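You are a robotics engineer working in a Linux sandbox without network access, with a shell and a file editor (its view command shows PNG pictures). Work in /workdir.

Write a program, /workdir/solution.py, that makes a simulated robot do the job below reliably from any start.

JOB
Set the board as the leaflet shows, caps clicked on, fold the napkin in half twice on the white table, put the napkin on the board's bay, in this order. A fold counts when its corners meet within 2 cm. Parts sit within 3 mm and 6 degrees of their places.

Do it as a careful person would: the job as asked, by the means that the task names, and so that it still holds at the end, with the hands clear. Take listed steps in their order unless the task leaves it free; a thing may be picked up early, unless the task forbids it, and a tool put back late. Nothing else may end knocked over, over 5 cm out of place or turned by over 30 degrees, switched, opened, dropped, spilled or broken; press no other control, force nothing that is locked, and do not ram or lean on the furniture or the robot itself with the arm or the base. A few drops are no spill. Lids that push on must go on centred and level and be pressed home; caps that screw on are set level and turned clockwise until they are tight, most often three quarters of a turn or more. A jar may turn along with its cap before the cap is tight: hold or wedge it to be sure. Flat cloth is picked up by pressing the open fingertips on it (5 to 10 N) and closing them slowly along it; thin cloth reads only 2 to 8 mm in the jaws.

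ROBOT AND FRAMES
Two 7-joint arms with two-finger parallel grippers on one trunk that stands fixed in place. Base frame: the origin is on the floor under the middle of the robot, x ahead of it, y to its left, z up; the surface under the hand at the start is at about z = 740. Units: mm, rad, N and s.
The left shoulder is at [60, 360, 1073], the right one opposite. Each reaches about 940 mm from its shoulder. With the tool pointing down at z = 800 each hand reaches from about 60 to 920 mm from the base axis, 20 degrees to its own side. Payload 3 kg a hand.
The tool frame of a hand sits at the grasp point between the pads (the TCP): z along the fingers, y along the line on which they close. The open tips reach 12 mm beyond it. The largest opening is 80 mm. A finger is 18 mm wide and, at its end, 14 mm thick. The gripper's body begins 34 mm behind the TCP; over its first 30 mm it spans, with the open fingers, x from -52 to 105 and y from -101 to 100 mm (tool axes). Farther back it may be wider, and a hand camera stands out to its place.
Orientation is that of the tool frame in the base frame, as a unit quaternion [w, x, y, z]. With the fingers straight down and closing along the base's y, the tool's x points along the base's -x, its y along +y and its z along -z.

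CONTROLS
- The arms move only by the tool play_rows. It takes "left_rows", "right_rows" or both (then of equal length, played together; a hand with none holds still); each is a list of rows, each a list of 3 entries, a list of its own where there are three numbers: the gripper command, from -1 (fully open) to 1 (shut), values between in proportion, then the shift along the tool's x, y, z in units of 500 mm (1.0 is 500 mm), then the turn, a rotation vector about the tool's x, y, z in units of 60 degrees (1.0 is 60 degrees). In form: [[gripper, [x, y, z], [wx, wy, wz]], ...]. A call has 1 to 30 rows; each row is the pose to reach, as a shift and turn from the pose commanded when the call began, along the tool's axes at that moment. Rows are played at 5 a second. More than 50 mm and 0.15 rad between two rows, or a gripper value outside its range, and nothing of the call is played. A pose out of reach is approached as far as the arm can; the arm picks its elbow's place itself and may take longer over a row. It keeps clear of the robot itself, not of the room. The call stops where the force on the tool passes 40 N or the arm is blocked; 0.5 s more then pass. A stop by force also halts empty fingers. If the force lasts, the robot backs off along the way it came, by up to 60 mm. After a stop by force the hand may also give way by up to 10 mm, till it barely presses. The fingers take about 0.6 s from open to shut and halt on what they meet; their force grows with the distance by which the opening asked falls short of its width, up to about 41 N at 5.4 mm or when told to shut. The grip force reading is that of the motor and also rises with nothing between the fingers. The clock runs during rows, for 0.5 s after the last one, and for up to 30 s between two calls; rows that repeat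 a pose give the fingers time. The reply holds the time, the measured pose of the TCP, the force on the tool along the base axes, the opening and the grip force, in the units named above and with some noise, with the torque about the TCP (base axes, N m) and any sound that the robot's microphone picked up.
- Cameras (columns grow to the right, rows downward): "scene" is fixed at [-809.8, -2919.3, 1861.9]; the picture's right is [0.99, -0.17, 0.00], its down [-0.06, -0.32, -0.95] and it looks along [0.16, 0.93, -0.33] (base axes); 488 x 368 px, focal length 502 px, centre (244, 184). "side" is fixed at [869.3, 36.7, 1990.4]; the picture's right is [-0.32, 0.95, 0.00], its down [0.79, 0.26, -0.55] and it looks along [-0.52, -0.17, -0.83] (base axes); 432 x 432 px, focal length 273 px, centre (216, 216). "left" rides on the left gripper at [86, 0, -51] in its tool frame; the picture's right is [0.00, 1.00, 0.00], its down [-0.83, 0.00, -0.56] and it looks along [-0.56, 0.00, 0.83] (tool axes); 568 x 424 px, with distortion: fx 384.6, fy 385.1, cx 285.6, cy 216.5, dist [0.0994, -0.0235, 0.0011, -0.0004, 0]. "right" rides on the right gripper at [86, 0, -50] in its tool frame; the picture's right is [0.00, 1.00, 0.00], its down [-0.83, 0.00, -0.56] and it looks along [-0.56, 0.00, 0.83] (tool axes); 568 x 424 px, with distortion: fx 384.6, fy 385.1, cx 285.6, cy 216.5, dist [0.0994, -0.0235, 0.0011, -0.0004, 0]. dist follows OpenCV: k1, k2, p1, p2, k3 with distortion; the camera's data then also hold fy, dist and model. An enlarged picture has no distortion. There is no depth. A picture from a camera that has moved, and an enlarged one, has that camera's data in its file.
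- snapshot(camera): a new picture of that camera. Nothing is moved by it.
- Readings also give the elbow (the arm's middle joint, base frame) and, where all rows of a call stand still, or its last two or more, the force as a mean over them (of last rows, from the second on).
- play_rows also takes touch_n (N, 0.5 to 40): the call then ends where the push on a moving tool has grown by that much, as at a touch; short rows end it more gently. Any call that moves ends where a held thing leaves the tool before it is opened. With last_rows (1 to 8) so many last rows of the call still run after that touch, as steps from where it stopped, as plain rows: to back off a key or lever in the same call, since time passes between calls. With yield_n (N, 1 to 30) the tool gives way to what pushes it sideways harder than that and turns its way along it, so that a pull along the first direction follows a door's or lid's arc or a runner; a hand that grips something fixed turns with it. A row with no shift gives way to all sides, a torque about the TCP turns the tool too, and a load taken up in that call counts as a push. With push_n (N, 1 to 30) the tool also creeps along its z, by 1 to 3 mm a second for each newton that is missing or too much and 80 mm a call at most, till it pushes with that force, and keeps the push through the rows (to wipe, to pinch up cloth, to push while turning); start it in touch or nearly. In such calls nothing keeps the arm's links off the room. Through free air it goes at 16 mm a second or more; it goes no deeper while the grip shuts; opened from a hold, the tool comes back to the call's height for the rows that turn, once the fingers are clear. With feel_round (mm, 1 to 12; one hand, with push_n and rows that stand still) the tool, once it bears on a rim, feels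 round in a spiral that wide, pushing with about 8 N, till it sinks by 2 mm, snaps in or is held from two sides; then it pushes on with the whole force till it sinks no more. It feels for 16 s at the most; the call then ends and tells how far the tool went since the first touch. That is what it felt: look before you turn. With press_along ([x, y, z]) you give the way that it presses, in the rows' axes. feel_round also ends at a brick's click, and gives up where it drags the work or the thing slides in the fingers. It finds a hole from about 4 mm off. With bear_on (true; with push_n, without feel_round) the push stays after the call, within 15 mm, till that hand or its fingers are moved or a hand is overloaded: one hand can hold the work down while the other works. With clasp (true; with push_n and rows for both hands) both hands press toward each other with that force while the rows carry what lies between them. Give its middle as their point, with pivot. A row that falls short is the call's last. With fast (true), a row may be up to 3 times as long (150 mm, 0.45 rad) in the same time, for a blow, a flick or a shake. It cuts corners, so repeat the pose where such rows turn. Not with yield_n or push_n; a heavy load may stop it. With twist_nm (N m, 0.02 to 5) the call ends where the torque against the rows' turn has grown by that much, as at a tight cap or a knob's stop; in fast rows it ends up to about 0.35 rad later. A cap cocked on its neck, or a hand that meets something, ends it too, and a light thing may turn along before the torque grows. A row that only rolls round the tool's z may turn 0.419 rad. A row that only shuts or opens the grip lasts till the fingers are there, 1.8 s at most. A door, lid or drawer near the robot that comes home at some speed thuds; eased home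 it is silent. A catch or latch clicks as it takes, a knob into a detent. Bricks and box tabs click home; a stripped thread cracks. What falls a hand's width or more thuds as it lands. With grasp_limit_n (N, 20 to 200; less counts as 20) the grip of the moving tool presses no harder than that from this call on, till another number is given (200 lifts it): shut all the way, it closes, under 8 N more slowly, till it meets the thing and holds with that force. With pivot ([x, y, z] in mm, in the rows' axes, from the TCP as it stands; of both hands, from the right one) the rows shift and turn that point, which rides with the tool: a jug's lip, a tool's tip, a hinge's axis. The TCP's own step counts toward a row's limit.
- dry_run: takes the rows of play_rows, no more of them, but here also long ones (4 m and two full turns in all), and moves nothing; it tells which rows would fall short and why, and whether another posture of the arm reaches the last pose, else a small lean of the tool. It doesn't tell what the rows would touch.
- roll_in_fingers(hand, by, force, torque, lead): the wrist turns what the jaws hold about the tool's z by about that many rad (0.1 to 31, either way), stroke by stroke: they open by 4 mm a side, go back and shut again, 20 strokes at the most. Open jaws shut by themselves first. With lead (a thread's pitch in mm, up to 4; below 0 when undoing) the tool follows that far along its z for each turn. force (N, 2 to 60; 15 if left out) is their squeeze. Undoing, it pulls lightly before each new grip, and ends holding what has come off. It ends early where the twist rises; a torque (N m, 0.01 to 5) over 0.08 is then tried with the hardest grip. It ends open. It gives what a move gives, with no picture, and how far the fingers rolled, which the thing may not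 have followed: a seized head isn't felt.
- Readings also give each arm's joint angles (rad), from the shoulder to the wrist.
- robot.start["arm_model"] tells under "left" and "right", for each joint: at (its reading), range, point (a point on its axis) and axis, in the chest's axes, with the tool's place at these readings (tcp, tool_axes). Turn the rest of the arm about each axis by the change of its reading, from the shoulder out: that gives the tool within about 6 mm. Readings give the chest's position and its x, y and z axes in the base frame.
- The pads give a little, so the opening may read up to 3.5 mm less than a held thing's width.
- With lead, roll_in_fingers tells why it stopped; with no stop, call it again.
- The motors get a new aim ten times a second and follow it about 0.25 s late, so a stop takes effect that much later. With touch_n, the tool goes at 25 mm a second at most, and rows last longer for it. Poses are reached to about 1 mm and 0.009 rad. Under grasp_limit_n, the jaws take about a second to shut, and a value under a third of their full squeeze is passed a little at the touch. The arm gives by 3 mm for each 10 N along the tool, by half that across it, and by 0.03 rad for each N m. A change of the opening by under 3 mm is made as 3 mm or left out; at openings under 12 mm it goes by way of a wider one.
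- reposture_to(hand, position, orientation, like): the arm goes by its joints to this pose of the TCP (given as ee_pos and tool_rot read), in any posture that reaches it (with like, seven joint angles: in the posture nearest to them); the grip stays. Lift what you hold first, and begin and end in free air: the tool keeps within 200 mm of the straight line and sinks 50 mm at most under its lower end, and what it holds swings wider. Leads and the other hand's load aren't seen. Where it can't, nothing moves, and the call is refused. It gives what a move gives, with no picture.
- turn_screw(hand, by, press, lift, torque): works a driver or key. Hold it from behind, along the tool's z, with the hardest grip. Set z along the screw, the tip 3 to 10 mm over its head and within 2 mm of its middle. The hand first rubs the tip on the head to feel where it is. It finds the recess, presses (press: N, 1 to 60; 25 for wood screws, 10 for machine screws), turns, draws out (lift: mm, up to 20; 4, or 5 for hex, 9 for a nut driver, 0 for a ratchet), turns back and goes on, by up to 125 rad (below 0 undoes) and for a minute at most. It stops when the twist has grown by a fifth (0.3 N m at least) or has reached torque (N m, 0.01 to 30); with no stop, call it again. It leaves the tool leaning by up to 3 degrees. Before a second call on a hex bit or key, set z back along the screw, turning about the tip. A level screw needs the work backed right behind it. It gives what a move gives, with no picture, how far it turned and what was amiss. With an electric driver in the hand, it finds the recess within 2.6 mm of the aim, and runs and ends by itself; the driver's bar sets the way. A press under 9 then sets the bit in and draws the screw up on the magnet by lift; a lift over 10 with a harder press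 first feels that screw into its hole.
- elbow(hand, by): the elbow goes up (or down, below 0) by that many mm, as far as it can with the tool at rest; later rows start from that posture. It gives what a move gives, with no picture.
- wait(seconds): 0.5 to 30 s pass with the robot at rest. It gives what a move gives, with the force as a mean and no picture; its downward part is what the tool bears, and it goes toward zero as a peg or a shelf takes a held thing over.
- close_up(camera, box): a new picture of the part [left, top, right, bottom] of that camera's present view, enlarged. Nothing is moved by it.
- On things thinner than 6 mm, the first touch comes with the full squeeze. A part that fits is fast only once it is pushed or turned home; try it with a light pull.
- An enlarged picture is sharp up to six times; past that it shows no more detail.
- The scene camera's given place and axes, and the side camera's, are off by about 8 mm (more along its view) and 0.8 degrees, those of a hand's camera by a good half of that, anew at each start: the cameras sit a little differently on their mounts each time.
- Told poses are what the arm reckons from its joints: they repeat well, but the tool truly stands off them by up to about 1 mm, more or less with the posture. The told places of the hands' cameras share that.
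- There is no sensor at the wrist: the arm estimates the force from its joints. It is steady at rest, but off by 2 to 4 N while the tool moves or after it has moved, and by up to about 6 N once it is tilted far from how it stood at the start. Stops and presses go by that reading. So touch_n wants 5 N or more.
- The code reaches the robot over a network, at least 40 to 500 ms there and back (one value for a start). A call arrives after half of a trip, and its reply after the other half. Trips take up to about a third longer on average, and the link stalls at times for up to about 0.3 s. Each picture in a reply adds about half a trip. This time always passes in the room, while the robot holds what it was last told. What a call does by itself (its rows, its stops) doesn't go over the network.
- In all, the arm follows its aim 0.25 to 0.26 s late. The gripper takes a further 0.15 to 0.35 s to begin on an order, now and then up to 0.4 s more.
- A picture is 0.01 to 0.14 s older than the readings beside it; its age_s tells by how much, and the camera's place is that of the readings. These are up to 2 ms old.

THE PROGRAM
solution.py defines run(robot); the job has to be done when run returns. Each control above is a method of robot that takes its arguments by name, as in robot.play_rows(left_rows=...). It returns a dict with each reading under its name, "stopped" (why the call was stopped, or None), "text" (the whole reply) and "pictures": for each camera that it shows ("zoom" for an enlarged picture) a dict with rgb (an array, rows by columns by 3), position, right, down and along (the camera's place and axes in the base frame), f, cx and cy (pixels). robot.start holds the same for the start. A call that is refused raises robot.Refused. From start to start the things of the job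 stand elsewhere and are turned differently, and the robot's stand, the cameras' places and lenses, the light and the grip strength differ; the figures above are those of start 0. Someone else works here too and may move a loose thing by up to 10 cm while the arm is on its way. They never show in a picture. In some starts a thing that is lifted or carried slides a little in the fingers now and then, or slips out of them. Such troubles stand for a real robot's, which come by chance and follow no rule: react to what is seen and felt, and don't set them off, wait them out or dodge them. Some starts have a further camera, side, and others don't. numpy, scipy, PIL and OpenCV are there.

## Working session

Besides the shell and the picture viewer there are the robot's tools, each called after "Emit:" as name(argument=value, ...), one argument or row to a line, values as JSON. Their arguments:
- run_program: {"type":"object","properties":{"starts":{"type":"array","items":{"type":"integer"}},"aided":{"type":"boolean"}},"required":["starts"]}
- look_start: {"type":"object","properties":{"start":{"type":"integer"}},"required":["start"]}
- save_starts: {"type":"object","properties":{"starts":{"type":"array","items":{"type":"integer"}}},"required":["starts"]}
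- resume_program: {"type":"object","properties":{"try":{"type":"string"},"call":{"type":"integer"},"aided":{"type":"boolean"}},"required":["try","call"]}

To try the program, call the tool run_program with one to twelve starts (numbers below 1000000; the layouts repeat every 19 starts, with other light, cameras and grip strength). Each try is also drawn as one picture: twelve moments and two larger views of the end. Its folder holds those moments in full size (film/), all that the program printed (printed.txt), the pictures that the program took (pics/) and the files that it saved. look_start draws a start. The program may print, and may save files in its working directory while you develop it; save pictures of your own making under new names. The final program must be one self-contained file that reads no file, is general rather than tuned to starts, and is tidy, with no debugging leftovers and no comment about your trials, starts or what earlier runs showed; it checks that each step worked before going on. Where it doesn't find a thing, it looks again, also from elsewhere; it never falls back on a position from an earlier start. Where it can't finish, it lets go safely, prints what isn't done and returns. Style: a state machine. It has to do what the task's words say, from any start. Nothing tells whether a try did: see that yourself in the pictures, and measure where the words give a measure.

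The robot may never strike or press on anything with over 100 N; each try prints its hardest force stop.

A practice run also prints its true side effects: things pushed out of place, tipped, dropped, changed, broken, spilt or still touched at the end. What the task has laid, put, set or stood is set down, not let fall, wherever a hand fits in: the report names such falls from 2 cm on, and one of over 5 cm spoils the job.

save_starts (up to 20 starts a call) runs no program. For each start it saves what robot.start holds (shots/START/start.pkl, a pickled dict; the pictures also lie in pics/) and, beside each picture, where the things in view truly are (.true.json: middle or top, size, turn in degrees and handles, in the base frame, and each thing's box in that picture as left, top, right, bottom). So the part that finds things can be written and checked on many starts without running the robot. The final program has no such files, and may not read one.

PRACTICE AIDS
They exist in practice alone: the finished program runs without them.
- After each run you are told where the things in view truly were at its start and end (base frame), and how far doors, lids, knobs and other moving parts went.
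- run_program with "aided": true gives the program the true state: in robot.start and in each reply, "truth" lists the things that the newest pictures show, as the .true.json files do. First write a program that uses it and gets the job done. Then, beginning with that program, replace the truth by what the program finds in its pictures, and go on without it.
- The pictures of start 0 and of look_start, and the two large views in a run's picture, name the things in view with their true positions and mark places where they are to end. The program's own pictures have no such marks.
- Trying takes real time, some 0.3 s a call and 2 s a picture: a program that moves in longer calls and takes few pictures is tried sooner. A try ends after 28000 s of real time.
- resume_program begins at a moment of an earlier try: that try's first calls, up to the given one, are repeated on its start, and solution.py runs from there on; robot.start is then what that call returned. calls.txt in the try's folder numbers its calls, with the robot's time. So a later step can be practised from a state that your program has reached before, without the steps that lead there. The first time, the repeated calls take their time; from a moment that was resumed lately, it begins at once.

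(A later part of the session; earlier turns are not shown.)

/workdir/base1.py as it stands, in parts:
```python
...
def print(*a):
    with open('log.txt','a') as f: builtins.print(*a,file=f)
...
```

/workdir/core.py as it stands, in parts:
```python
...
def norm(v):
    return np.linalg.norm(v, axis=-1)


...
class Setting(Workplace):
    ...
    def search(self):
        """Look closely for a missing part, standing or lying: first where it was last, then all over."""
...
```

```bash
cd /workdir; for r in 043 044 045 046 048; do echo "== $r"; python cs.py $r -v 2>/dev/null | cut -c1-330; done
```

```text
== 043
836 L0 {over=4,mode=full} FAIL(the cap is not under the fingers') () w=[2.0,2.4] firs:6 w=5.8 seco:12[-11,-4 -7,0 -8,-8] turn:11[5,-1 4,-4 11,0] w=7.1 pinc:14[-3,2 4,-4 10,1] !L lift:14[-3,2 3,-4 10,0] down:14[-3,2 3,-4 10,0] drag:14[-3,2 3,-4 10,0] w=7.8 pinc:15[-4,3 4,-3 10,1] !L lift:18[-7,2 4,-2 10,1] down:21[-10,1 3,3 9,1] 
838 L2 {over=7,mode=full} w=[2.4,2.4] firs:3 w=5.8 seco:14[-6,-9 -2,0 -6,-13] turn:14[6,4 2,-1 14,5] w=6.2 pinc:15[4,7 3,-1 13,8] !L lift:14[0,8 3,0 10,11] down:14[-2,7 2,4 9,11] drag:14[-2,7 3,3 10,11]
839 L3 {over=4,roll=1.2,mode=full} FAIL(it slipped out of the fingers')) FAIL(the right hand cannot reach its goal) FAIL(the right hand cannot reach its goal) FAIL(the right hand cannot reach its goal) FAIL(the right hand cannot reach its goal) FAIL(the right hand cannot reach its goal) FAIL(the right hand cannot reach its goal)
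841 L5 {over=7,roll=1.2,mode=full} w=[2.4,2.2] firs:4 w=5.4 seco:9[-3,-1 -4,2 -4,-7] turn:9[0,0 1,-5 7,2] w=6.6 pinc:11[-2,2 2,-4 8,3] !L lift:10[-1,3 2,-3 8,2] down:11[-2,5 0,11 8,3] drag:10[-1,5 0,10 8,3]
843 L7 {over=4,mode=full} FAIL(the glass does not go into its place) FAIL(the glass has turned in the fingers') FAIL(the glass is not where it was seen')) FAIL(the glass is not where it was seen')) FAIL(the glass is not where it was seen')) FAIL(the glass is not where it was seen')) FAIL(the fingers missed the glass') (arra) FAI
844 L8 {over=7,mode=full} w=[2.4,2.4] firs:4 w=5.2 seco:13[-9,-10 -4,0 -6,-12] turn:12[6,4 2,-3 11,5] w=5.6 pinc:13[4,6 2,-3 12,5] lift:12[3,7 2,-2 11,6] down:12[2,7 5,6 10,6] drag:13[1,8 4,5 10,7]
846 L10 {over=4,roll=1.2,mode=full} w=[2.3,2.3] firs:3 w=5.5 seco:11[-1,-3 -3,0 -5,-10] turn:12[0,3 2,-1 10,4] !L X(11.0,) reco:12[-1,5 2,-1 9,5] w=7.5 pinc:11[0,6 2,-1 9,5] !L lift:13[-3,6 3,0 8,7] down:12[-1,7 5,11 10,7] drag:12[-1,8 5,11 10,7]
850 L14 {over=7,roll=1.2,mode=full} w=[2.4,2.4] firs:4 w=4.3 !L seco:17[-3,-9 -4,0 -5,-17] turn:17[8,5 3,-3 16,8] !L w=5.9 pinc:16[6,6 3,-1 13,10] lift:18[5,8 3,1 13,13] down:17[3,7 2,3 12,13] drag:17[0,9 2,2 10,14]
851 L15 {over=4,mode=full} w=[2.4,1.9] firs:3 w=5.3 seco:17[-5,-11 -2,0 -8,-15] turn:16[9,5 1,-1 16,5] w=6.2 pinc:17[9,7 2,-1 16,6] !L lift:17[7,9 2,0 14,11] down:17[4,10 0,3 13,12] drag:17[4,9 1,3 13,11]
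852 L16 {over=7,mode=full} FAIL(the board is not to be seen')) FAIL(the atomiser is nowhere to be seen')) FAIL(the atomiser is nowhere to be seen')) FAIL(the atomiser is nowhere to be seen')) FAIL(the atomiser is nowhere to be seen')) FAIL(the atomiser is nowhere to be seen')) FAIL(the atomiser is nowhere to be seen'))
853 L17 {over=4,roll=1.2,mode=full} w=[2.5,2.2] firs:3 w=5.5 seco:11[-2,-7 -3,0 -4,-11] turn:10[4,4 2,-1 9,5] !L w=5.5 pinc:11[3,7 3,-1 9,7] lift:11[3,6 2,-1 9,7] down:12[0,7 1,5 8,9] drag:12[0,8 1,6 8,9]
854 L18 {over=7,roll=1.2,mode=full} w=[2.2,2.2] firs:3 w=5.1 seco:14[0,-6 -3,1 -7,-13] turn:14[3,6 2,-2 14,5] !L w=5.8 pinc:16[1,10 2,1 12,12] lift:17[0,10 2,2 12,13] down:16[-1,8 0,6 10,13] drag:16[-1,9 0,6 10,13]
== 044
855 L0  w=[2.5,2.4] firs:3 w=6.0 seco:10[1,-3 -1,-1 -3,-9] turn:10[1,3 2,-1 9,4] !L w=5.7 pinc:11[0,3 1,0 8,4] lift:10[0,4 1,0 8,4] down:10[1,4 1,9 9,2] drag:10[1,5 1,9 10,3]
856 L1  FAIL(the stopper is not under the fingers) FAIL(34 is not a number from 1 to 30')) FAIL(34 is not a number from 1 to 30')) FAIL(34 is not a number from 1 to 30')) FAIL(34 is not a number from 1 to 30')) FAIL(34 is not a number from 1 to 30')) FAIL(34 is not a number from 1 to 30'))
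858 L3  
859 L4  
861 L6  FAIL(the cap is not under the fingers') () FAIL(34 is not a number from 1 to 30')) FAIL(34 is not a number from 1 to 30')) FAIL(the cap did not stay where it was pu) FAIL(the cap is not under the fingers') () FAIL(the cap is not under the fingers') () FAIL(the cap is nowhere to be seen')) FAIL(the cap is not under the fi
862 L7  
864 L9  FAIL(the cup is not under the fingers') () w=[2.4,2.1] firs:3 w=5.7 seco:11[1,-4 -3,0 -4,-10] turn:14[-2,5 2,-2 9,5] !L w=5.7 pinc:14[-2,8 2,-2 9,6] lift:15[-3,7 2,-1 9,6] down:12[-3,8 1,12 8,7] drag:11[-3,8 1,11 8,7]
865 L10  
866 L11  FAIL(it slipped out of the fingers')) w=[2.2,2.4] firs:3 w=5.6 seco:12[0,-5 -3,0 -5,-11] turn:12[1,4 3,-2 11,4] !L w=4.4 pinc:10[0,5 2,-1 10,4] lift:10[2,6 2,-1 10,4] down:12[-1,6 3,2 10,3] drag:11[0,6 3,2 10,3]
867 L12  FAIL(it slipped out of the fingers')) w=[2.2,2.2] firs:3 w=6.8 seco:9[-1,-3 -3,0 -4,-9] turn:11[0,3 2,-2 9,4] w=6.8 pinc:10[0,2 2,-2 8,4] !L lift:11[-1,2 2,-2 8,4] down:11[-1,2 2,-2 8,4] drag:11[-1,2 2,-2 8,4] !L !L w=7.0 pinc:15[-1,-1 2,-1 10,4] lift:13[3,-3 1,-1 13,0] down:31[9,-20 -1,6 24,-12] drag:31[10,-14 -1,5 26,
868 L13  w=[2.6,2.0] firs:2 w=5.6 seco:12[-2,-7 -2,1 -3,-11] turn:12[3,4 0,-2 9,6] w=7.9 pinc:11[2,6 1,-1 9,7] !L lift:10[-1,5 1,-1 7,8] down:10[-1,5 1,-1 7,8] drag:10[-1,5 1,-1 7,8] turn:10[1,6 1,-1 9,6] !L w=6.3 pinc:11[1,8 2,0 8,8] lift:11[0,9 1,1 7,9] down:11[-1,7 0,5 7,9] drag:12[-1,8 0,5 7,10]
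871 L16  FAIL(the dish is not under the fingers')) !F w=[2.4,2.2] firs:4 w=4.6 seco:10[-2,-6 -1,0 -3,-10] turn:10[4,4 0,0 9,5] w=8.0 pinc:10[3,5 1,-1 8,6] !L lift:10[0,7 2,0 6,9] down:10[1,7 2,7 6,9] drag:10[1,8 2,7 6,9]
== 045
874 L0 {dummy=2,last=6} w=[2.3,2.3] firs:3 w=5.3 !L seco:10[-10,0 -4,1 -9,-3] turn:8[2,-5 1,-4 8,-4] w=6.5 pinc:10[-5,-6 2,-3 5,-6] dumm:17[-11,-13 2,-3 1,-10] turn:16[-14,-8 0,-3 -3,-10] !L w=6.5 pinc:17[-13,-11 2,-3 -2,-10] dumm:19[-14,-12 2,-3 0,-13] turn:19[-16,-9 1,-2 -2,-12] !L !L w=4.2 pinc:22[-16,-15 2,-3 -1,-14] lift:22
875 L1 {mode=glass,inject=glass,tip=-30} FAIL(the glass is not where it was seen')) FAIL(the glass is nowhere to be seen'))
879 L5 {dummy=2,last=4.5} w=[2.2,2.2] firs:6 w=5.5 seco:12[-3,-6 -5,-1 -3,-12] turn:11[3,3 4,-4 10,5] !L w=5.1 pinc:12[0,7 4,-3 9,7] dumm:14[-3,8 4,-2 7,8] turn:14[-2,9 4,-2 9,7] w=5.7 pinc:13[-2,9 4,-2 8,8] dumm:12[-3,6 4,-2 8,8] !L w=5.6 pinc:13[-4,8 4,-1 7,9] lift:15[-6,8 4,-1 5,11] down:13[-7,6 2,2 4,11] drag:12[-7,7 3,2 4,1
880 L6 {dummy=2,last=6} w=[2.3,2.3] firs:3 w=5.5 seco:10[0,-3 -2,0 -4,-10] turn:11[1,3 1,-2 9,4] w=7.6 pinc:12[0,6 2,-2 9,5] dumm:13[-2,5 2,0 8,6] turn:13[-2,5 2,0 8,5] w=7.1 pinc:13[-1,6 3,0 9,6] dumm:14[-3,6 3,2 8,7] w=6.7 pinc:12[-3,6 2,1 7,7] !L lift:13[-3,6 2,2 7,7] down:10[-1,6 2,10 8,7] drag:10[-1,6 2,9 8,6]
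883 L9 {mode=glass,inject=glass,tip=-32,far=170} 
885 L11 {mode=cupcarafe,inject=carafe,tip=-35,far=20} 
887 L13 {mode=atomiser,inject=atomiser,tip=25,far=30} FAIL(the right hand cannot reach its goal) FAIL(the atomiser does not go into its pl)
890 L16 {mode=dish,inject=dish,tip=-55,far=30} FAIL(the dish is nowhere to be seen')) FAIL(the dish is nowhere to be seen')) FAIL(the dish is nowhere to be seen')) FAIL(the dish is nowhere to be seen'))
891 L17 {dummy=2,last=4.5} w=[2.2,2.4] firs:3 w=5.6 seco:9[2,2 -3,0 -1,-4] turn:12[-6,1 2,-3 4,2] w=5.1 pinc:12[-6,2 2,-2 3,2] dumm:12[-5,4 2,1 4,2] turn:12[-6,4 1,1 3,3] w=4.4 pinc:12[-6,4 1,1 3,2] dumm:12[-6,5 1,2 4,2] turn:13[-8,4 1,2 3,2] w=4.2 pinc:13[-8,5 1,3 3,3] lift:12[-7,5 1,3 3,2] down:12[-6,7 1,9 5,2] drag:12[-6,8 1,
893 L0 {dummy=2,last=6} w=[2.2,2.2] firs:3 w=5.4 seco:12[-2,-6 -3,1 -4,-11] turn:11[3,3 2,-3 10,5] !L w=7.4 pinc:12[2,7 2,-3 9,7] dumm:11[1,7 2,1 8,8] turn:12[2,7 2,0 10,6] !L w=7.7 pinc:11[2,6 2,0 9,7] dumm:11[0,6 2,1 7,9] turn:12[2,6 2,0 10,6] w=8.0 pinc:12[1,6 2,1 9,7] lift:11[-1,7 2,2 6,10] down:12[-1,6 0,5 7,9] drag:12[-1,6
898 L5 {dummy=2,last=4.5} w=[2.3,2.3] firs:3 !L w=5.0 seco:11[3,-3 -3,0 -2,-9] turn:11[-2,5 2,-1 6,5] !L w=5.0 pinc:15[-7,6 2,-2 6,6] dumm:15[-9,7 2,2 4,8] turn:15[-7,8 3,1 6,6] w=5.3 pinc:16[-7,10 3,1 6,8] dumm:16[-9,7 3,3 5,9] turn:15[-7,9 4,2 6,7] !L w=5.0 pinc:15[-8,9 3,3 5,10] lift:15[-9,9 3,4 4,10] down:13[-7,8 1,7 4,11] d
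899 L6 {dummy=2,last=6} w=[2.3,2.3] firs:3 w=5.6 seco:9[-4,-5 -3,0 -3,-9] turn:8[1,2 2,-2 7,4] !L w=6.9 pinc:10[-1,3 2,-1 7,4] dumm:10[-1,2 1,1 8,2] turn:11[-2,2 1,1 8,3] w=6.6 pinc:9[-2,3 1,2 7,4] dumm:10[-1,3 1,2 8,3] w=5.9 pinc:9[-1,3 1,2 8,2] lift:11[0,6 2,7 10,4] down:11[0,6 2,7 10,4] drag:11[0,6 2,7 10,4] turn:12[-2,6 1,7 
== 046
912 L0 {mode=full} w=[2.2,2.2] firs:3 w=5.7 seco:12[-2,-5 -3,0 -5,-11] turn:11[2,3 2,-2 10,4] w=5.7 !L drag:12[-1,10 5,6 9,9]
913 L1 {mode=glass,inject=glass,tip=-30} 
914 L2 {mode=full} w=[2.2,2.2] firs:4 w=5.6 seco:14[-2,-7 -5,0 -6,-13] turn:13[4,4 3,-3 13,5] !L w=5.6 !L drag:16[-1,8 3,3 11,8]
915 L3 {mode=full} w=[2.2,2.3] firs:3 X[80.0,60.9] reco:5 X[80.0,60.3] reco:3 !L w=4.9 seco:10[6,4 -3,1 3,-2] turn:12[-9,3 1,-3 0,3] w=5.6 !L drag:9[-6,6 -2,9 1,3]
917 L5 {mode=full} FAIL(it slipped out of the fingers')) w=[2.2,2.2] firs:5 w=5.5 seco:9[3,1 -4,0 1,-5] turn:14[-8,3 2,-3 2,4] w=5.2 !L drag:9[-6,7 0,9 2,5]
919 L7 {mode=full} w=[2.4,2.2] firs:3 w=5.4 seco:11[-1,-4 -2,2 -4,-9] turn:10[1,5 1,-2 9,5] !L w=5.8 drag:13[-1,11 2,9 7,11]
920 L8 {mode=full} 
921 L9 {mode=glass,inject=glass,tip=-32,far=100} 
924 L12 {mode=full} FAIL(the cup is not under the fingers')) w=[2.2,2.2] firs:3 w=6.1 seco:12[-9,-8 -2,0 -4,-10] turn:10[6,2 2,-1 10,4] !L w=5.9 !L drag:12[-1,7 1,1 8,7] turn:12[0,8 1,1 9,7] !L w=5.3 drag:12[0,6 0,5 8,7]
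926 L14 {mode=full} FAIL(it slipped out of the fingers')) FAIL(the stopper is not under the fingers) w=[2.2,2.2] firs:3 w=5.8 seco:10[3,-1 -2,1 -1,-8] turn:12[-3,4 1,-3 6,5] w=4.8 !L drag:10[-2,7 2,9 7,4]
928 L16 {mode=dish,inject=dish,tip=-55,far=30} FAIL(the dish is not where it was seen')) FAIL(the dish is not where it was seen')) FAIL(the dish is not where it was seen')) FAIL(the dish is nowhere to be seen'))
930 L18 {mode=full} w=[2.2,2.1] firs:5 w=5.4 seco:10[-10,1 -5,1 -5,-2] turn:5[1,-5 3,-4 4,-2] !L !L w=5.8 !L !L drag:16[-1,-11 1,3 7,-12]
== 048
931 L0 {mode=cupcarafestopper,off=(2.4,0)} 
932 L1 {mode=glass,inject=glass,tip=-30} 
933 L2 {mode=cupcarafestopper,off=(0,2.4)} 
941 L10 {mode=cupcarafestopper,off=(-1.7,-1.7)} 
943 L12 {mode=cupcarafestopper,off=(1.7,-1.7)} FAIL(it slipped out of the fingers'))
947 L16 {mode=dish,inject=dish,tip=-55,far=30} 
```

```bash
cd /workdir; ls runs/051_start1033; tail -32 runs/051_start1033/calls.txt | cut -c1-220; echo; cat runs/051_start1031/printed.txt; cat runs/051_start1042/printed.txt; cat t47.py; for r in 047 049 050; do ls -d runs/${r}_*; done | tr '\n' ' '
```

```text
calls.txt
film
film.png
pics
printed.txt
solution.py
368 661.6 s play_rows
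369 663.0 s play_rows
370 667.4 s play_rows
371 668.9 s play_rows
372 672.5 s play_rows
373 673.5 s play_rows
374 673.7 s snapshot
375 676.2 s play_rows
376 677.6 s play_rows
377 678.6 s play_rows
378 678.7 s snapshot
379 680.1 s play_rows
380 681.6 s play_rows
381 685.4 s play_rows
382 687.2 s play_rows
383 689.0 s play_rows
384 694.2 s play_rows
385 696.0 s play_rows
386 697.6 s play_rows
387 699.1 s play_rows
388 701.5 s play_rows
389 702.6 s play_rows
390 702.7 s snapshot
391 707.9 s play_rows
392 709.6 s reposture_to
393 712.7 s play_rows
394 713.8 s play_rows
395 713.9 s snapshot
396 716.4 s play_rows
397 717.4 s play_rows
398 717.5 s snapshot
399 721.0 s play_rows

grasp: the stopper is not under the fingers
pinch_corner: the fingers did not take the corner cleanly
pinch_corner: the fingers did not take the corner cleanly
pinch_corner: the fingers did not take the corner cleanly
pinch_corner: the fingers did not take the corner cleanly
pinch_corner: the fingers did not take the corner cleanly
pinch_corner: the fingers did not take the corner cleanly
Not done: napkin.
pinch_corner: the fingers did not take the corner cleanly
The board is set and the napkin lies in its bay.
# napkin views of a final run
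from pz import *
run=sys.argv[1]; P=pics(run); B,M,W=calib(P,vec(*map(float,sys.argv[2:4]),0)); ims=[]
for i in range(len(P)-int(sys.argv[4]),len(P)):
    h=hand_pose(P[i])
    if P[i]['cam']=='left' and h[2]>900:
        v=View(P[i],M['left']); near=v.eye+v.axes[:,2]*(740-v.eye[2])/v.axes[2,2]
        k=napkin_outline([v],W['left'],near,743,0)
        if k is None or k.size.max()>200: continue
        print(i,P[i]['n'],k.middle,round(k.angle,1),k.size)
        im,_=v.flat(v.rgb,k.middle[0]+span(115,.5)[::-1],k.middle[1]+span(115,.5)[::-1],744)
        ims.append(label(np.uint8(255*(im/255).clip(0,1)**.6).copy(),i))
sheet(ims,4,s=float(sys.argv[5]))
runs/047_start1008 runs/047_start1010 runs/047_start1011 runs/047_start1013 runs/047_start1015 runs/047_start1016 runs/047_start1017 runs/047_start1018 runs/047_start1020 runs/047_start1022 runs/047_start1023 runs/047_start1024 runs/049_start1010 runs/050_start950 runs/050_start951 runs/050_start961 runs/050_start966 
```

```bash
cd /workdir; sed -n '/STATE pinch_corner/,$p' runs/046_start919/log.txt | cut -c1-260; echo ======; sed -n '/STATE pinch_corner/,$p' runs/043_start846/log.txt | cut -c1-260 | head -40
```

```text
STATE pinch_corner cap t=673 real=1520
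  t=675.7 [9]  l [405.9, -39.6, 816.6] F=[0.1, -1.1, -1.3] T=[0.03, 0.08, 0.15] w=79.5 gf=0.1
  t=677.1 [1]  l [406.7, -39.4, 795.9] F=[1.0, -2.1, -0.4] T=[0.17, 0.15, 0.06] w=46.6 gf=0.1
  t=678.3 [2]  l [406.7, -39.6, 762.4] F=[1.1, -0.1, -0.5] T=[-0.02, 0.14, 0.11] w=46.6 gf=0.0
  SHOT 72 left pinch_corner [[404, 129, 748], [404, 122, 741], [403, 124, 742], [412, 129, 741]]
  t=680.1 [3]  l [405.7, -39.3, 756.2] F=[1.1, -0.5, 0.0] T=[0.07, 0.12, 0.12] w=46.6 gf=0.1
  t=681.7 [4] {'push_n': 14, 'grasp_limit_n': 200} l [406.0, -40.2, 754.4] F=[-0.9, 0.7, 12.8] T=[0.25, 0.25, 0.02] w=46.7 gf=0.4
  t=685.7 [16] {'push_n': 14} l [407.3, -23.8, 754.0] F=[-1.4, -4.0, 14.0] T=[0.27, -0.09, 0.03] w=10.2 gf=3.3
  t=687.4 [2] {'push_n': 14, 'grasp_limit_n': 200} l [407.9, -23.3, 754.8] F=[2.1, -1.7, 2.7] T=[0.13, 0.22, 0.04] w=5.8 gf=2.1 STOP stopped in row 1 (left hand): the held thing left the tool; the commanded pose is now the measured one
NOTE pinch_corner 5.8
STATE drag_into_bay cap t=687 real=1565
  t=689.4 [6]  l [407.8, -31.1, 793.6] F=[0.6, 0.7, -2.4] T=[-0.06, 0.17, 0.0] w=4.2 gf=1.4
  t=694.6 [22]  l [401.6, -248.3, 793.8] F=[-0.4, -0.8, 0.9] T=[0.09, -0.04, 0.05] w=4.2 gf=0.3
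  t=696.6 [6]  l [402.1, -274.2, 772.1] F=[1.4, 1.2, -1.0] T=[-0.05, 0.25, 0.03] w=4.6 gf=2.0
  t=698.1 [3]  l [402.3, -274.5, 772.0] F=[0.4, 0.7, -2.0] T=[-0.1, 0.1, 0.12] w=25.8 gf=0.1
  t=699.7 [4]  l [401.8, -274.9, 851.7] F=[0.7, -1.6, -2.2] T=[0.15, 0.2, -0.01] w=25.8 gf=0.0
STATE look_at_napkin cap t=700 real=1617
  t=702.4 [9]  l [432.1, -209.0, 946.8] F=[1.6, -1.8, -0.8] T=[0.01, 0.22, 0.05] w=80.0 gf=0.0
  t=704.0 [2]  l [432.0, -209.0, 946.6] F=[1.5, -1.7, -0.9] T=[0.02, 0.22, 0.05] w=80.0 gf=0.1
  SHOT 73 left look_at_napkin [523.0, -283.0, 824.0] tilt 0 [[351, -128, 759], [354, -130, 754], [352, -139, 755], [359, -128, 754]]
NOTE look_at_napkin [ 382.9 -213.6] 153.4 [133.4 131.1] 0.92
STATE check_board cap t=704 real=1624
  t=709.8 [22]  l [420.3, 580.2, 1037.2] F=[0.5, -2.7, 0.1] T=[0.23, 0.1, 0.09] w=80.0 gf=0.0
  t=711.7 [0] {'hand': 'left', 'position': [420.0, 580.0, 1040.0], 'orientation': [0.0, 0.0, 1.0, 0.0], 'like': [0, -0.3, 0, 2.5, 0, 1, 0]} l [420.1, 580.3, 1040.4] F=[1.3, -2.3, -1.4] T=[0.14, 0.18, 0.1] w=80.0 gf=0.1
  t=715.0 [12]  r [587.4, -212.6, 997.9] F=[0.4, -1.7, -2.3] T=[0.19, 0.36, -0.19] w=79.7 gf=0.0
  t=716.1 [2]  r [587.2, -212.9, 998.1] F=[0.7, -2.1, -1.5] T=[0.21, 0.37, -0.19] w=79.7 gf=0.1
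  SHOT 74 right check_board [523.0, -283.0, 824.0] tilt 0 [[351, -128, 759], [354, -130, 754], [352, -139, 755], [359, -128, 754]]
  t=719.1 [9]  r [581.8, -194.2, 998.3] F=[0.5, 0.6, 0.3] T=[-0.14, 0.0, -0.21] w=79.7 gf=0.0
  t=720.2 [2]  r [581.9, -194.3, 998.3] F=[0.6, 0.7, 0.3] T=[-0.15, 0.03, -0.22] w=79.7 gf=0.1
  SHOT 75 right check_board [523.0, -283.0, 824.0] tilt 0 [[351, -128, 759], [354, -130, 754], [352, -139, 755], [359, -128, 754]]
STATE finish cap t=720 real=1645
  t=724.0 [12]  r [420.7, -581.1, 1039.3] F=[-0.6, -1.0, -0.1] T=[0.04, -0.06, 0.03] w=79.7 gf=0.0
STATE report cap t=724 real=1650
======
STATE pinch_corner cap t=592 real=1006
  t=594.4 [9]  l [542.7, 11.1, 815.5] F=[-0.4, 0.5, -0.1] T=[-0.05, 0.09, 0.08] w=80.0 gf=0.1
  t=595.7 [1]  l [542.7, 11.5, 796.7] F=[1.5, 0.0, 1.2] T=[-0.09, 0.27, 0.17] w=47.0 gf=0.0
  t=596.7 [2]  l [543.1, 11.1, 763.0] F=[1.1, 0.3, 0.2] T=[-0.02, 0.22, 0.07] w=47.0 gf=0.0
  SHOT 69 left pinch_corner [[540, 178, 749], [542, 174, 741], [540, 175, 741], [550, 179, 741]]
  t=598.0 [3]  l [542.5, 11.5, 755.8] F=[-0.8, 0.2, 0.3] T=[0.08, 0.0, 0.1] w=47.0 gf=0.1
  t=599.4 [4] {'push_n': 14, 'grasp_limit_n': 200} l [543.8, 10.3, 754.1] F=[-1.9, 1.2, 14.1] T=[0.47, 0.14, 0.16] w=47.3 gf=0.6
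  t=603.2 [16] {'push_n': 14} l [544.6, 26.1, 754.1] F=[2.0, -2.6, 12.7] T=[-0.01, 0.17, 0.08] w=11.9 gf=1.0
  t=604.6 [2] {'push_n': 14, 'grasp_limit_n': 200} l [545.0, 27.3, 754.6] F=[-0.3, -1.0, 1.4] T=[0.03, 0.04, 0.06] w=11.0 gf=0.2 STOP stopped in row 2 (left hand): the held thing left the tool; the commanded pose is now the measured one
  t=607.6 [10] {'push_n': 5} l [545.7, 7.1, 753.7] F=[0.0, 3.5, 7.7] T=[0.14, 0.31, -0.03] w=54.8 gf=0.1
FAIL pinch_corner Failed('the fingers did not take the corner cleanly') (11.0,)
STATE recover cap t=608 real=1079
  t=609.5 [2]  l [545.7, 7.2, 754.2] F=[0.9, 0.4, -0.3] T=[-0.01, 0.2, 0.06] w=66.7 gf=0.0
  t=611.0 [5]  l [544.8, 6.2, 811.4] F=[0.9, 0.6, 0.5] T=[-0.11, 0.24, 0.0] w=66.7 gf=0.1
STATE look_at_napkin cap t=611 real=1091
  t=613.6 [10]  l [575.1, 89.4, 951.0] F=[0.6, 0.9, -0.4] T=[-0.05, 0.16, 0.13] w=79.8 gf=0.1
  t=614.6 [2]  l [575.1, 89.3, 951.0] F=[0.5, 0.8, -0.4] T=[-0.03, 0.14, 0.11] w=79.8 gf=0.2
  SHOT 70 left look_at_napkin [[534, 181, 749], [537, 175, 741], [535, 176, 741], [544, 181, 741]]
NOTE look_at_napkin cap [542.83, 91.41] 137.17 [134.84, 133.29] 0.88
STATE pinch_corner cap t=615 real=1097
  t=617.2 [9]  l [542.8, 19.9, 815.2] F=[0.0, -0.7, -1.2] T=[0.13, 0.06, 0.11] w=79.8 gf=0.2
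  t=618.5 [1]  l [542.8, 19.3, 795.7] F=[0.4, -0.5, 0.0] T=[-0.01, 0.12, 0.01] w=46.7 gf=0.0
  t=619.4 [2]  l [542.1, 20.0, 763.7] F=[1.1, 0.6, 0.3] T=[-0.09, 0.22, 0.06] w=46.7 gf=0.1
  SHOT 71 left pinch_corner [[534, 181, 749], [537, 175, 741], [535, 176, 741], [544, 181, 741]]
  t=620.8 [3]  l [542.7, 19.1, 755.6] F=[-0.1, 0.7, 0.9] T=[-0.07, 0.09, 0.04] w=46.7 gf=0.1
  t=622.2 [4] {'push_n': 14, 'grasp_limit_n': 200} l [543.7, 18.9, 753.7] F=[-3.6, 0.7, 13.4] T=[0.31, 0.04, 0.11] w=46.7 gf=0.3
  t=625.9 [16] {'push_n': 14} l [544.0, 34.5, 754.1] F=[-0.5, -4.5, 12.0] T=[0.15, 0.08, -0.02] w=11.9 gf=1.5
  t=627.3 [2] {'push_n': 14, 'grasp_limit_n': 200} l [544.2, 34.8, 754.2] F=[-0.2, -1.9, 13.6] T=[0.15, 0.04, -0.1] w=7.5 gf=7.0
NOTE pinch_corner cap 7.5
STATE drag_into_bay cap t=627 real=1149
PROBE pinched
  SHOT 72 left drag_into_bay [[533, 177, 748], [535, 170, 741], [533, 171, 741], [542, 176, 741]]
  t=628.6 [6]  l [542.1, 32.0, 770.8] F=[0.2, -0.1, -1.2] T=[-0.01, 0.13, -0.07] w=5.8 gf=0.1 STOP stopped in row 4 (left hand): the held thing left the tool; the commanded pose is now the measured one
  t=629.8 [3]  l [544.0, 27.0, 794.0] F=[0.4, 2.2, -0.8] T=[-0.28, 0.12, 0.0] w=5.8 gf=0.6
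PROBE lifted
  SHOT 73 left drag_into_bay [[499, 159, 749], [505, 153, 741], [502, 153, 741], [510, 160, 741]]
  t=635.1 [23]  l [540.4, -198.0, 794.9] F=[0.3, 0.4, -0.8] T=[0.01, 0.23, 0.05] w=5.8 gf=0.8
  t=636.9 [6]  l [540.8, -222.9, 773.2] F=[1.6, 2.4, 1.3] T=[-0.05, 0.35, 0.11] w=6.4 gf=2.8
PROBE down
  SHOT 74 left drag_into_bay [[519, -71, 758], [525, -67, 754], [520, -78, 755], [530, -71, 755]]
```

```bash
cd /workdir; cat > t48.py <<'E'
import glob,re,numpy as np
for d in sorted(glob.glob('runs/04[3-8]_*')):
    try: L=open(d+'/log.txt').read().split('\n')
    except: continue
    n=int(d.split('start')[1]); par=[l for l in L if l.startswith('PARAM')]; par=par[0][6:].replace("'",'').replace(': ','=').replace(' ','') if par else ''
    idx=[i for i,l in enumerate(L) if l.startswith('STATE pinch_corner')]
    for i in idx:
        j=next((k for k in range(i+1,len(L)) if L[k].startswith('NOTE look_at_napkin')),None)
        if j is None: continue
        seg=L[i:j+1]
        if any(l.startswith('FAIL') for l in seg): continue
        b=[l for l in L[:i] if l.startswith('NOTE look_at_napkin')][-1]
        nums=lambda l:[float(x) for x in re.findall(r'-?\d+\.?\d*',l)]
        a0=nums(b)[2]; a1=nums(L[j])[2]
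        sh=[np.array(eval(l[l.index('[['):l.index(']]')+2])) for l in seg if 'SHOT' in l and '[[' in l]
        sp=lambda C:max(np.linalg.norm(a-b) for a in C for b in C)
        sw=[l for l in seg if '[16]' in l and 'push_n' in l]
        T=re.search(r'F=(\[.*?\]) T=(\[.*?\]) w=(\S+) gf=(\S+)',sw[0]).groups() if sw else ''
        w=[l.split()[-1] for l in seg if l.startswith('NOTE pinch_corner')]
        dummy=any('STATE dummy' in l for l in seg)
        print(d[5:8],n,'L%d'%(n%19),'D' if dummy else 'R',par.replace('mode=full','').replace('dummy=2',''),'w',*w,'ang %.0f>%.0f'%(a0,a1),'sp %.0f>%.0f'%(sp(sh[0]),sp(sh[-1])),(sh[0]-sh[0][2])[[0,3],:2].ravel().tolist(),(sh[-1]-sh[-1][2])[[0,3],:2].ravel().tolist(),T[1:] if T else '')
E
python t48.py | sort -k3,3V | tr -d "'"
```

```text
043 836 L0 R {over=4,} w 7.1 ang 135>130 sp 11>15 [3, -1, 11, 0] [-3, 2, 10, 0] ([0.0, 0.13, 0.01], 12.9, 3.4)
043 836 L0 R {over=4,} w 7.8 ang 130>124 sp 15>21 [-3, 2, 10, 0] [-9, 3, 10, 0] ([0.12, -0.02, 0.02], 12.2, 0.8)
044 855 L0 R  w 5.7 ang 134>127 sp 11>11 [1, 3, 9, 4] [1, 5, 10, 3] ([0.24, -0.09, 0.07], 10.8, 1.9)
045 874 L0 D {,last=6} w 6.5 ang 133>153 sp 9>18 [1, -5, 8, -5] [-11, -13, 1, -10] ([0.02, 0.12, -0.18], 10.3, 5.4)
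045 874 L0 D {,last=6} w 6.5 ang 135>144 sp 16>19 [-14, -8, -3, -10] [-14, -12, 0, -13] ([-0.12, -0.01, -0.11], 11.4, 5.1)
045 874 L0 R {,last=6} w 4.2 ang 135>156 sp 19>22 [-16, -9, -2, -12] [-13, -17, 2, -13] ([-0.02, 0.0, -0.07], 12.2, 0.0)
045 893 L0 D {,last=6} w 7.4 ang 133>148 sp 11>11 [2, 3, 10, 5] [1, 7, 8, 8] ([0.33, 0.04, -0.02], 11.5, 0.9)
045 893 L0 D {,last=6} w 7.7 ang 135>154 sp 12>12 [2, 7, 10, 6] [0, 6, 7, 9] ([0.0, 0.06, -0.1], 10.2, 0.4)
045 893 L0 R {,last=6} w 8.0 ang 136>155 sp 12>13 [2, 6, 10, 6] [-1, 6, 7, 10] ([0.04, 0.16, -0.02], 12.2, 2.0)
046 912 L0 R {} w 5.7 ang 134>144 sp 11>13 [2, 3, 10, 4] [-1, 10, 9, 9] ([-0.12, -0.18, -0.1], 12.5, 1.7)
043 838 L2 R {over=7,} w 6.2 ang 134>156 sp 15>15 [6, 4, 14, 5] [-2, 7, 10, 11] ([-0.13, 0.04, -0.07], 11.8, 1.3)
046 914 L2 R {} w 5.6 ang 135>142 sp 14>16 [4, 4, 13, 5] [-1, 8, 11, 8] ([0.0, 0.15, 0.02], 11.5, 0.3)
046 915 L3 R {} w 5.6 ang 134>128 sp 12>9 [-9, 3, 0, 3] [-6, 6, 1, 3] ([0.22, -0.03, 0.05], 10.7, 1.9)
043 841 L5 R {over=7,roll=1.2,} w 6.6 ang 134>129 sp 9>11 [1, 0, 8, 3] [-1, 5, 8, 3] ([0.0, -0.01, -0.01], 11.6, 2.3)
045 879 L5 D {,last=4.5} w 5.1 ang 134>146 sp 11>14 [3, 3, 10, 5] [-3, 8, 7, 8] ([0.28, 0.08, -0.2], 11.7, 2.8)
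045 879 L5 D {,last=4.5} w 5.7 ang 135>139 sp 14>13 [-2, 9, 9, 7] [-3, 6, 8, 8] ([0.22, -0.08, -0.33], 11.1, 2.8)
045 879 L5 R {,last=4.5} w 5.6 ang 139>159 sp 13>13 [-3, 6, 8, 8] [-7, 7, 4, 11] ([0.41, -0.03, -0.22], 11.3, 1.9)
045 898 L5 D {,last=4.5} w 5.0 ang 135>148 sp 12>16 [-2, 5, 6, 5] [-9, 7, 4, 8] ([0.23, 0.03, 0.0], 10.9, 3.0)
045 898 L5 D {,last=4.5} w 5.3 ang 135>150 sp 16>17 [-7, 8, 6, 6] [-9, 7, 5, 9] ([0.08, -0.34, 0.12], 11.6, 2.2)
045 898 L5 R {,last=4.5} w 5.0 ang 135>159 sp 16>14 [-7, 9, 6, 7] [-7, 7, 4, 10] ([0.21, -0.06, 0.12], 10.9, 1.8)
046 917 L5 R {} w 5.2 ang 134>131 sp 14>9 [-8, 3, 2, 4] [-6, 7, 2, 5] ([0.37, -0.08, -0.03], 10.9, 1.6)
045 880 L6 D {,last=6} w 7.1 ang 136>140 sp 13>14 [-2, 5, 8, 5] [-3, 6, 8, 7] ([0.21, -0.29, -0.2], 12.0, 1.0)
045 880 L6 D {,last=6} w 7.6 ang 134>140 sp 11>13 [1, 3, 9, 4] [-2, 5, 8, 6] ([0.27, -0.13, -0.11], 12.0, 0.7)
045 880 L6 R {,last=6} w 6.7 ang 140>142 sp 14>10 [-3, 6, 8, 7] [-1, 6, 8, 6] ([0.23, -0.53, -0.14], 11.7, 2.1)
045 899 L6 D {,last=6} w 6.6 ang 135>128 sp 12>10 [-2, 2, 8, 3] [-1, 3, 8, 3] ([0.04, -0.06, -0.03], 11.6, 0.5)
045 899 L6 D {,last=6} w 6.9 ang 136>127 sp 9>11 [0, 2, 7, 4] [-1, 2, 8, 2] ([0.11, 0.03, -0.02], 11.6, 0.4)
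045 899 L6 R {,last=6} w 5.9 ang 128>124 sp 10>12 [-1, 3, 8, 3] [0, 6, 10, 4] ([0.06, -0.06, -0.1], 11.2, 0.6)
045 899 L6 R {,last=6} w 5.9 ang 135>137 sp 14>15 [-4, 1, 9, 3] [-4, 4, 9, 5] ([0.06, -0.17, -0.02], 11.9, 2.8)
045 899 L6 R {,last=6} w 5.9 ang 137>132 sp 15>14 [-4, 4, 9, 5] [-3, 5, 10, 3] ([0.17, 0.03, 0.09], 11.2, 0.5)
045 899 L6 R {,last=6} w 6.3 ang 136>133 sp 13>12 [-2, 6, 9, 6] [-2, 5, 8, 5] ([0.14, 0.01, -0.03], 11.6, 2.3)
045 899 L6 R {,last=6} w 6.6 ang 133>135 sp 12>14 [-2, 5, 8, 5] [-4, 1, 9, 3] ([0.15, -0.01, -0.03], 10.6, 0.5)
046 919 L7 R {} w 5.8 ang 134>153 sp 11>13 [1, 5, 9, 5] [-1, 11, 7, 11] ([0.27, -0.09, 0.03], 10.2, 3.3)
043 844 L8 R {over=7,} w 5.6 ang 133>138 sp 12>13 [5, 4, 11, 5] [1, 8, 10, 7] ([-0.27, -0.31, 0.32], 10.8, 1.7)
044 864 L9 R  w 5.7 ang 135>141 sp 14>12 [-2, 5, 9, 5] [-3, 8, 8, 7] ([-0.08, 0.13, -0.06], 11.4, 1.9)
043 846 L10 R {over=4,roll=1.2,} w 7.5 ang 137>144 sp 13>12 [-1, 5, 9, 5] [-1, 8, 10, 7] ([0.15, 0.08, -0.02], 11.9, 1.5)
044 866 L11 R  w 4.4 ang 133>125 sp 13>12 [1, 4, 11, 4] [0, 6, 10, 3] ([0.12, -0.04, -0.07], 10.8, 0.9)
044 867 L12 R  w 6.8 ang 134>137 sp 12>12 [0, 3, 9, 4] [-1, 2, 8, 4] ([0.17, -0.07, -0.1], 12.4, 2.9)
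044 867 L12 R  w 7.0 ang 137>139 sp 12>32 [-1, 2, 8, 4] [10, -14, 26, -11] ([-0.05, 0.04, 0.01], 11.2, 0.8)
046 924 L12 R {} w 5.3 ang 133>139 sp 13>12 [0, 8, 9, 7] [0, 6, 8, 7] ([0.08, -0.01, -0.04], 10.4, 2.1)
046 924 L12 R {} w 5.9 ang 134>142 sp 11>13 [6, 2, 10, 4] [-1, 7, 8, 7] ([0.12, 0.02, 0.09], 9.8, 1.0)
044 868 L13 R  w 6.3 ang 137>155 sp 11>12 [1, 6, 9, 6] [-1, 8, 7, 10] ([0.29, 0.09, 0.02], 11.6, 1.8)
044 868 L13 R  w 7.9 ang 134>154 sp 12>11 [3, 4, 9, 6] [-1, 5, 7, 8] ([0.15, -0.03, 0.01], 11.9, 1.8)
043 850 L14 R {over=7,roll=1.2,} w 5.9 ang 134>153 sp 18>17 [8, 5, 16, 8] [0, 9, 10, 14] ([0.1, 0.12, -0.06], 11.1, 0.4)
046 926 L14 R {} w 4.8 ang 133>129 sp 13>11 [-4, 4, 6, 5] [-2, 7, 7, 4] ([0.07, 0.06, -0.04], 11.5, 0.3)
043 851 L15 R {over=4,} w 6.2 ang 135>157 sp 17>17 [9, 5, 16, 5] [4, 9, 13, 11] ([0.28, 0.16, 0.06], 10.8, 2.4)
044 871 L16 R  w 8.0 ang 134>153 sp 11>11 [4, 4, 9, 5] [1, 8, 6, 9] ([0.36, 0.12, 0.12], 11.8, 2.2)
043 853 L17 R {over=4,roll=1.2,} w 5.5 ang 135>155 sp 10>12 [4, 4, 9, 5] [0, 8, 8, 9] ([-0.09, 0.1, -0.06], 11.2, 3.1)
045 891 L17 D {,last=4.5} w 4.4 ang 136>126 sp 12>13 [-6, 4, 3, 3] [-6, 5, 4, 2] ([0.01, 0.01, 0.26], 10.7, 1.5)
045 891 L17 D {,last=4.5} w 5.1 ang 135>126 sp 13>13 [-6, 0, 4, 2] [-5, 4, 4, 2] ([0.03, 0.31, 0.19], 10.7, 2.4)
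045 891 L17 R {,last=4.5} w 4.2 ang 135>123 sp 13>12 [-8, 4, 3, 2] [-6, 8, 5, 3] ([0.24, 0.33, 0.11], 10.5, 1.1)
043 854 L18 R {over=7,roll=1.2,} w 5.8 ang 134>160 sp 15>16 [3, 6, 14, 5] [-1, 9, 10, 13] ([-0.06, 0.15, 0.01], 11.4, 2.8)
046 930 L18 R {} w 5.8 ang 135>137 sp 5>16 [0, -5, 4, -2] [-1, -11, 7, -12] ([0.04, 0.27, -0.06], 11.8, 0.1)
```

```bash
cd /workdir; cat pz.py; ls runs/051_start1030/pics | tail -24 | tr '\n' ' '; cat runs/051_start1030/printed.txt; cat src/30_board.py | sed -n 1,60p; cat src/20_view.py
```

```text
# pictures of a final run: python pz.py RUN cols scale i0 i1 (indices into the hand pictures)
from sn import *
import json, os
def pics(run):
    out=[]
    for f in sorted(glob.glob(f'runs/{run}/pics/*.json')):
        b=os.path.basename(f)[:-5]
        if b.startswith('000') or 'true' in b: continue
        p={k:(np.array(v) if isinstance(v,list) and k!='dist' else v) for k,v in json.load(open(f)).items()}
        p['rgb']=cv2.imread(f[:-5]+'.png')[...,::-1].copy(); p['cam']=b[4:]; p['n']=b[:3]; out.append(p)
    return out
def calib(P,B):
    M={};W={}
    for hand,sl in (('left',slice(2,7)),('right',slice(7,12))):
        V=[View(p,np.zeros(7)) for p in P[sl]]; B,M[hand],sh=fit_mount(V,B); W[hand]=table_colour(V,B)
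    return B,M,W
if __name__=='__main__':
    P=pics(sys.argv[1]); idx=list(range(len(P)))[int(sys.argv[4]):int(sys.argv[5]) or None]
    sheet([label(P[i]['rgb'].copy(),'%d %s'%(i,P[i]['cam'])) for i in idx],int(sys.argv[2]),s=float(sys.argv[3]))
def hand_pose(p):
    A=np.stack([p[k] for k in ('right','down','along')],1); T=np.array([[0,1,0],[-.829,0,-.559],[-.559,0,.829]]).T
    u,_,vt=np.linalg.svd(A@np.linalg.inv(T)); R=u@vt; y,pi,r=Rotation.from_matrix(R@DOWN).as_euler('ZYX',degrees=True)
    return pose_of(p['position']-R@vec(86,0,-50.5),y,-pi,r)
344_left.json 344_left.png 350_right.json 350_right.png 358_left.json 358_left.png 364_right.json 364_right.png 372_left.json 372_left.png 378_right.json 378_right.png 386_left.json 386_left.png 391_right.json 391_right.png 400_left.json 400_left.png 405_right.json 405_right.png 414_left.json 414_left.png 419_right.json 419_right.png pinch_middle: the napkin is not where it was seen
pinch_middle: the napkin is not where it was seen
pinch_middle: the napkin is not where it was seen
pinch_middle: the napkin is not where it was seen
pinch_middle: the napkin is not where it was seen
pinch_middle: the napkin is not where it was seen
Not done: napkin.
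# ---------------------------------------------------------------- the board

BOARD_HALF = vec(167.5, 105.0)
BOARD_TOP = TABLE + 21.5
BAY = (-160.0, 30.4, 97.4)
BAY_MIDDLE = vec(-65.0, 0.0)
BAY_FLOOR = TABLE + 13
BAY_SPOTS = [(-35.0, 10.0), (-105.0, 10.0), (-65.0, -55.0), (-65.0, 65.0)]
RECESS_FLOOR = TABLE + 13
TABLE_CORNER = vec(-205.0, -222.0)      # the white table's near right corner, in the board's axes
RECESSES = {"cup": (125.0, -62.0, 27.0), "glass": (125.0, 65.0, 28.0),
            "dish": (66.0, 5.0, 22.6), "atomiser": (57.7, -74.0, 11.3)}


def on_board(board, x, y, z=BOARD_TOP):
    """A point given in the axes of the board, whose pose is (x, y, heading)."""
    return vec(board[0], board[1], z) + turn("z", board[2]) @ vec(x, y, 0)


def in_board_axes(board, points):
    return (points[..., :2] - board[:2]) @ turn("z", board[2])[:2, :2]


def ground(board, points):
    """The height of the table or the board under the points."""
    x, y = np.moveaxis(in_board_axes(board, points), -1, 0)
    sunk = (x > BAY[0]) & (x < BAY[1]) & (abs(y) < BAY[2])
    on_it = (abs(x) < BOARD_HALF[0]) & (abs(y) < BOARD_HALF[1])
    return np.where(sunk, BAY_FLOOR, np.where(on_it, BOARD_TOP, TABLE))


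def board_edges(board, eye):
    """Points and tangents of the board's edges in its own axes, and which are on its outline."""
    a, b = BOARD_HALF
    eye = turn("z", -board[2]) @ (eye - vec(board[0], board[1], 0))
    outer = [(a, -b), (a, b), (-a, b), (-a, -b)]
    inner = [(BAY[1], -BAY[2]), (BAY[1], BAY[2]), (BAY[0], BAY[2]), (BAY[0], -BAY[2])]
    side_shows = [eye[0] > a, eye[1] > b, eye[0] < -a, eye[1] < -b]
    points, tangents = [], []
    steps = np.linspace(0.03, 0.97, 40)[:, None]
    for corners in (outer, inner):
        for i in range(4):
            z = TABLE + 0.5 if corners is outer and side_shows[i] else BOARD_TOP
            start, end = vec(*corners[i], z), vec(*corners[(i + 1) % 4], z)
            points.append(start + steps * (end - start))
            tangents.append(np.tile(unit(end - start), (len(steps), 1)))
    angles = np.linspace(0, 2 * np.pi, 40, endpoint=False)
    outward = np.stack([np.cos(angles), np.sin(angles), 0 * angles], 1)
    for x, y, radius in RECESSES.values():
        points.append(vec(x, y, BOARD_TOP) + radius * outward)
        tangents.append(np.cross(UP, outward))
    points = np.concatenate(points)
    return points, np.concatenate(tangents), np.arange(len(points)) < 4 * len(steps)


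def to_base(board, points):
    return points @ turn("z", board[2]).T + vec(board[0], board[1], 0)


def search_board(views):
# ---------------------------------------------------------------- pictures

SHARP = 0.8     # the least blur, in pixels, with which edges are looked for


class View:
    """A hand camera's picture, with the camera's mounting error taken out.

    mount: shift along the camera's axes (mm), turn about them (mrad), focal error (per mille).
    """

    def __init__(self, picture, mount):
        self.picture = picture
        self.height, self.width = picture["rgb"].shape[:2]
        u, _, vt = np.linalg.svd(np.stack([picture[k] for k in ("right", "down", "along")], 1))
        self.told_axes = u @ vt
        self.remount(mount)

    @property
    def rgb(self):
        return np.float32(self.picture["rgb"])

    def remount(self, mount):
        p = self.picture
        self.eye = p["position"] + self.told_axes @ mount[:3]
        self.axes = self.told_axes @ Rotation.from_rotvec(mount[3:6] / 1000).as_matrix()
        self.focal = vec(p["f"], p.get("fy", p["f"])) * (1 + mount[6] / 1000)

    def project(self, points):
        local = (points - self.eye) @ self.axes
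        depth = np.maximum(local[..., 2], 1.0)
        x, y = local[..., 0] / depth, local[..., 1] / depth
        if "dist" in self.picture:
            k1, k2, p1, p2, k3 = self.picture["dist"]
            rr = np.minimum(x * x + y * y, 2.0)
            k = 1 + rr * (k1 + rr * (k2 + rr * k3))
            x, y = (x * k + 2 * p1 * x * y + p2 * (rr + 2 * x * x),
                    y * k + p1 * (rr + 2 * y * y) + 2 * p2 * x * y)
        return np.stack([x, y], -1) * self.focal + vec(self.picture["cx"], self.picture["cy"])

    def shows(self, pixels):
        """Which pixels lie inside the picture and clear of the open fingers."""
        u, v = pixels[..., 0], pixels[..., 1]
        inside = (u > 3) & (u < self.width - 4) & (v > 3) & (v < self.height - 4)
        x = (u - self.picture["cx"]) / self.focal[0]
        y = (v - self.picture["cy"]) / self.focal[1]
        return inside & ~((y > 0.27) & (abs(x) > 0.27))

    def scale(self, point):
        """Pixels per mm at a point."""
        return self.focal[0] / max((point - self.eye) @ self.axes[:, 2], 1.0)

    def normals(self, points, tangents):
        """Where points of a curve fall in the picture, and the curve's normals there."""
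        pixels = self.project(points)
        along = unit(self.project(points + 0.2 * tangents) - pixels)
        return pixels, np.stack([along[..., 1], -along[..., 0]], -1)

    @lru_cache(maxsize=6)
    def slopes(self, blur):
        """The picture's slopes along the columns and the rows."""
        soft = cv2.GaussianBlur(np.log(self.rgb + 30), (0, 0), blur)
        return [cv2.Sobel(soft, cv2.CV_32F, *d, scale=blur / 8) for d in ((1, 0), (0, 1))]

    @lru_cache(maxsize=4)
    def roughness(self, blur):
        """The size that a slope must have round each pixel to stand out from what is usual there."""
        usual, window = np.log(norm(np.dstack(self.slopes(blur))) + 1e-3), (2 * int(15 * blur) + 1,) * 2
        return 3 * np.exp(cv2.blur(cv2.blur(usual, window), window)) + 0.01

    @lru_cache(maxsize=4)
    def lines(self, reach):
        """For every 15 degrees of direction: the clearest fine edge within reach of each pixel, from 0 to 255."""
        du, dv = self.slopes(SHARP)
        around = cv2.getStructuringElement(cv2.MORPH_ELLIPSE, (2 * reach + 1,) * 2)
        maps = []
        for cos, sin, _ in (level(angle).tolist() for angle in range(0, 180, 15)):
            clear = np.maximum(norm(du * cos + dv * sin) - norm(du * sin - dv * cos), 0)
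            end = np.int32(np.round(4 * vec(-sin, cos)))
            stroke = cv2.line(np.zeros((9, 9), np.float32), (4 + end).tolist(), (4 - end).tolist(), 1)
            line = cv2.filter2D(clear / (clear + self.roughness(SHARP)), -1, stroke / stroke.sum())
            maps.append(cv2.dilate(np.uint8(255 * line.clip(0, 1)), around))
        return np.array(maps)

    def edge_strength(self, points, tangents, blur, relative=False):
        """How clear an edge runs along each point of a curve (0 to 1), and which points are in view.

        With relative, it is weighed against what is round it, so that a faint edge on a plain ground counts.
        """
        blur = round(1.25 ** round(np.log(max(blur, SHARP)) / np.log(1.25)), 1)
        pixels, normals = self.normals(points, tangents)
        du, dv = (sample(slope, pixels) for slope in self.slopes(blur))
        across = norm(du * normals[..., :1] + dv * normals[..., 1:])
        along = norm(du * normals[..., 1:] - dv * normals[..., :1])
        clear = np.maximum(across - along, 0)
        seen = self.shows(pixels)
        return seen * clear / (clear + (sample(self.roughness(blur), pixels) if relative else 0.1)), seen

    def edge_nearby(self, points, tangents, reach):
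        """How clear an edge of a curve's direction is to be found within reach (pixels) of each of its points."""
        pixels, normals = self.normals(points, tangents)
        direction = np.int32(np.round(np.degrees(np.arctan2(normals[..., 1], normals[..., 0])) / 15)) % 12
        u, v = np.moveaxis(np.int32(np.clip(pixels + 0.5, 0, (self.width - 1, self.height - 1))), -1, 0)
        return self.lines(reach)[direction, v, u] * self.shows(pixels) / 255

    def flat(self, image, xs, ys, z):
        """An image of this view laid on the level plane z (rows along x), and where it is valid."""
        strips = [self.project(grid(strip, ys, [z])).astype(np.float32) for strip in np.array_split(xs, 12)]
        pixels = np.concatenate(strips).reshape(len(xs), len(ys), 2)
        return sample(image, pixels), self.shows(pixels)


def sample(image, pixels):
    """The image's values at pixels given in an array of any shape."""
    flat = pixels.reshape(-1, 2).astype(np.float32)
    rows = np.resize(flat, (len(flat) // 1024 + 1, 1024, 2))
    values = cv2.remap(image, rows, None, cv2.INTER_LINEAR, borderMode=cv2.BORDER_REPLICATE)
    return values.reshape(-1, *image.shape[2:])[:len(flat)].reshape(pixels.shape[:-1] + image.shape[2:])
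```

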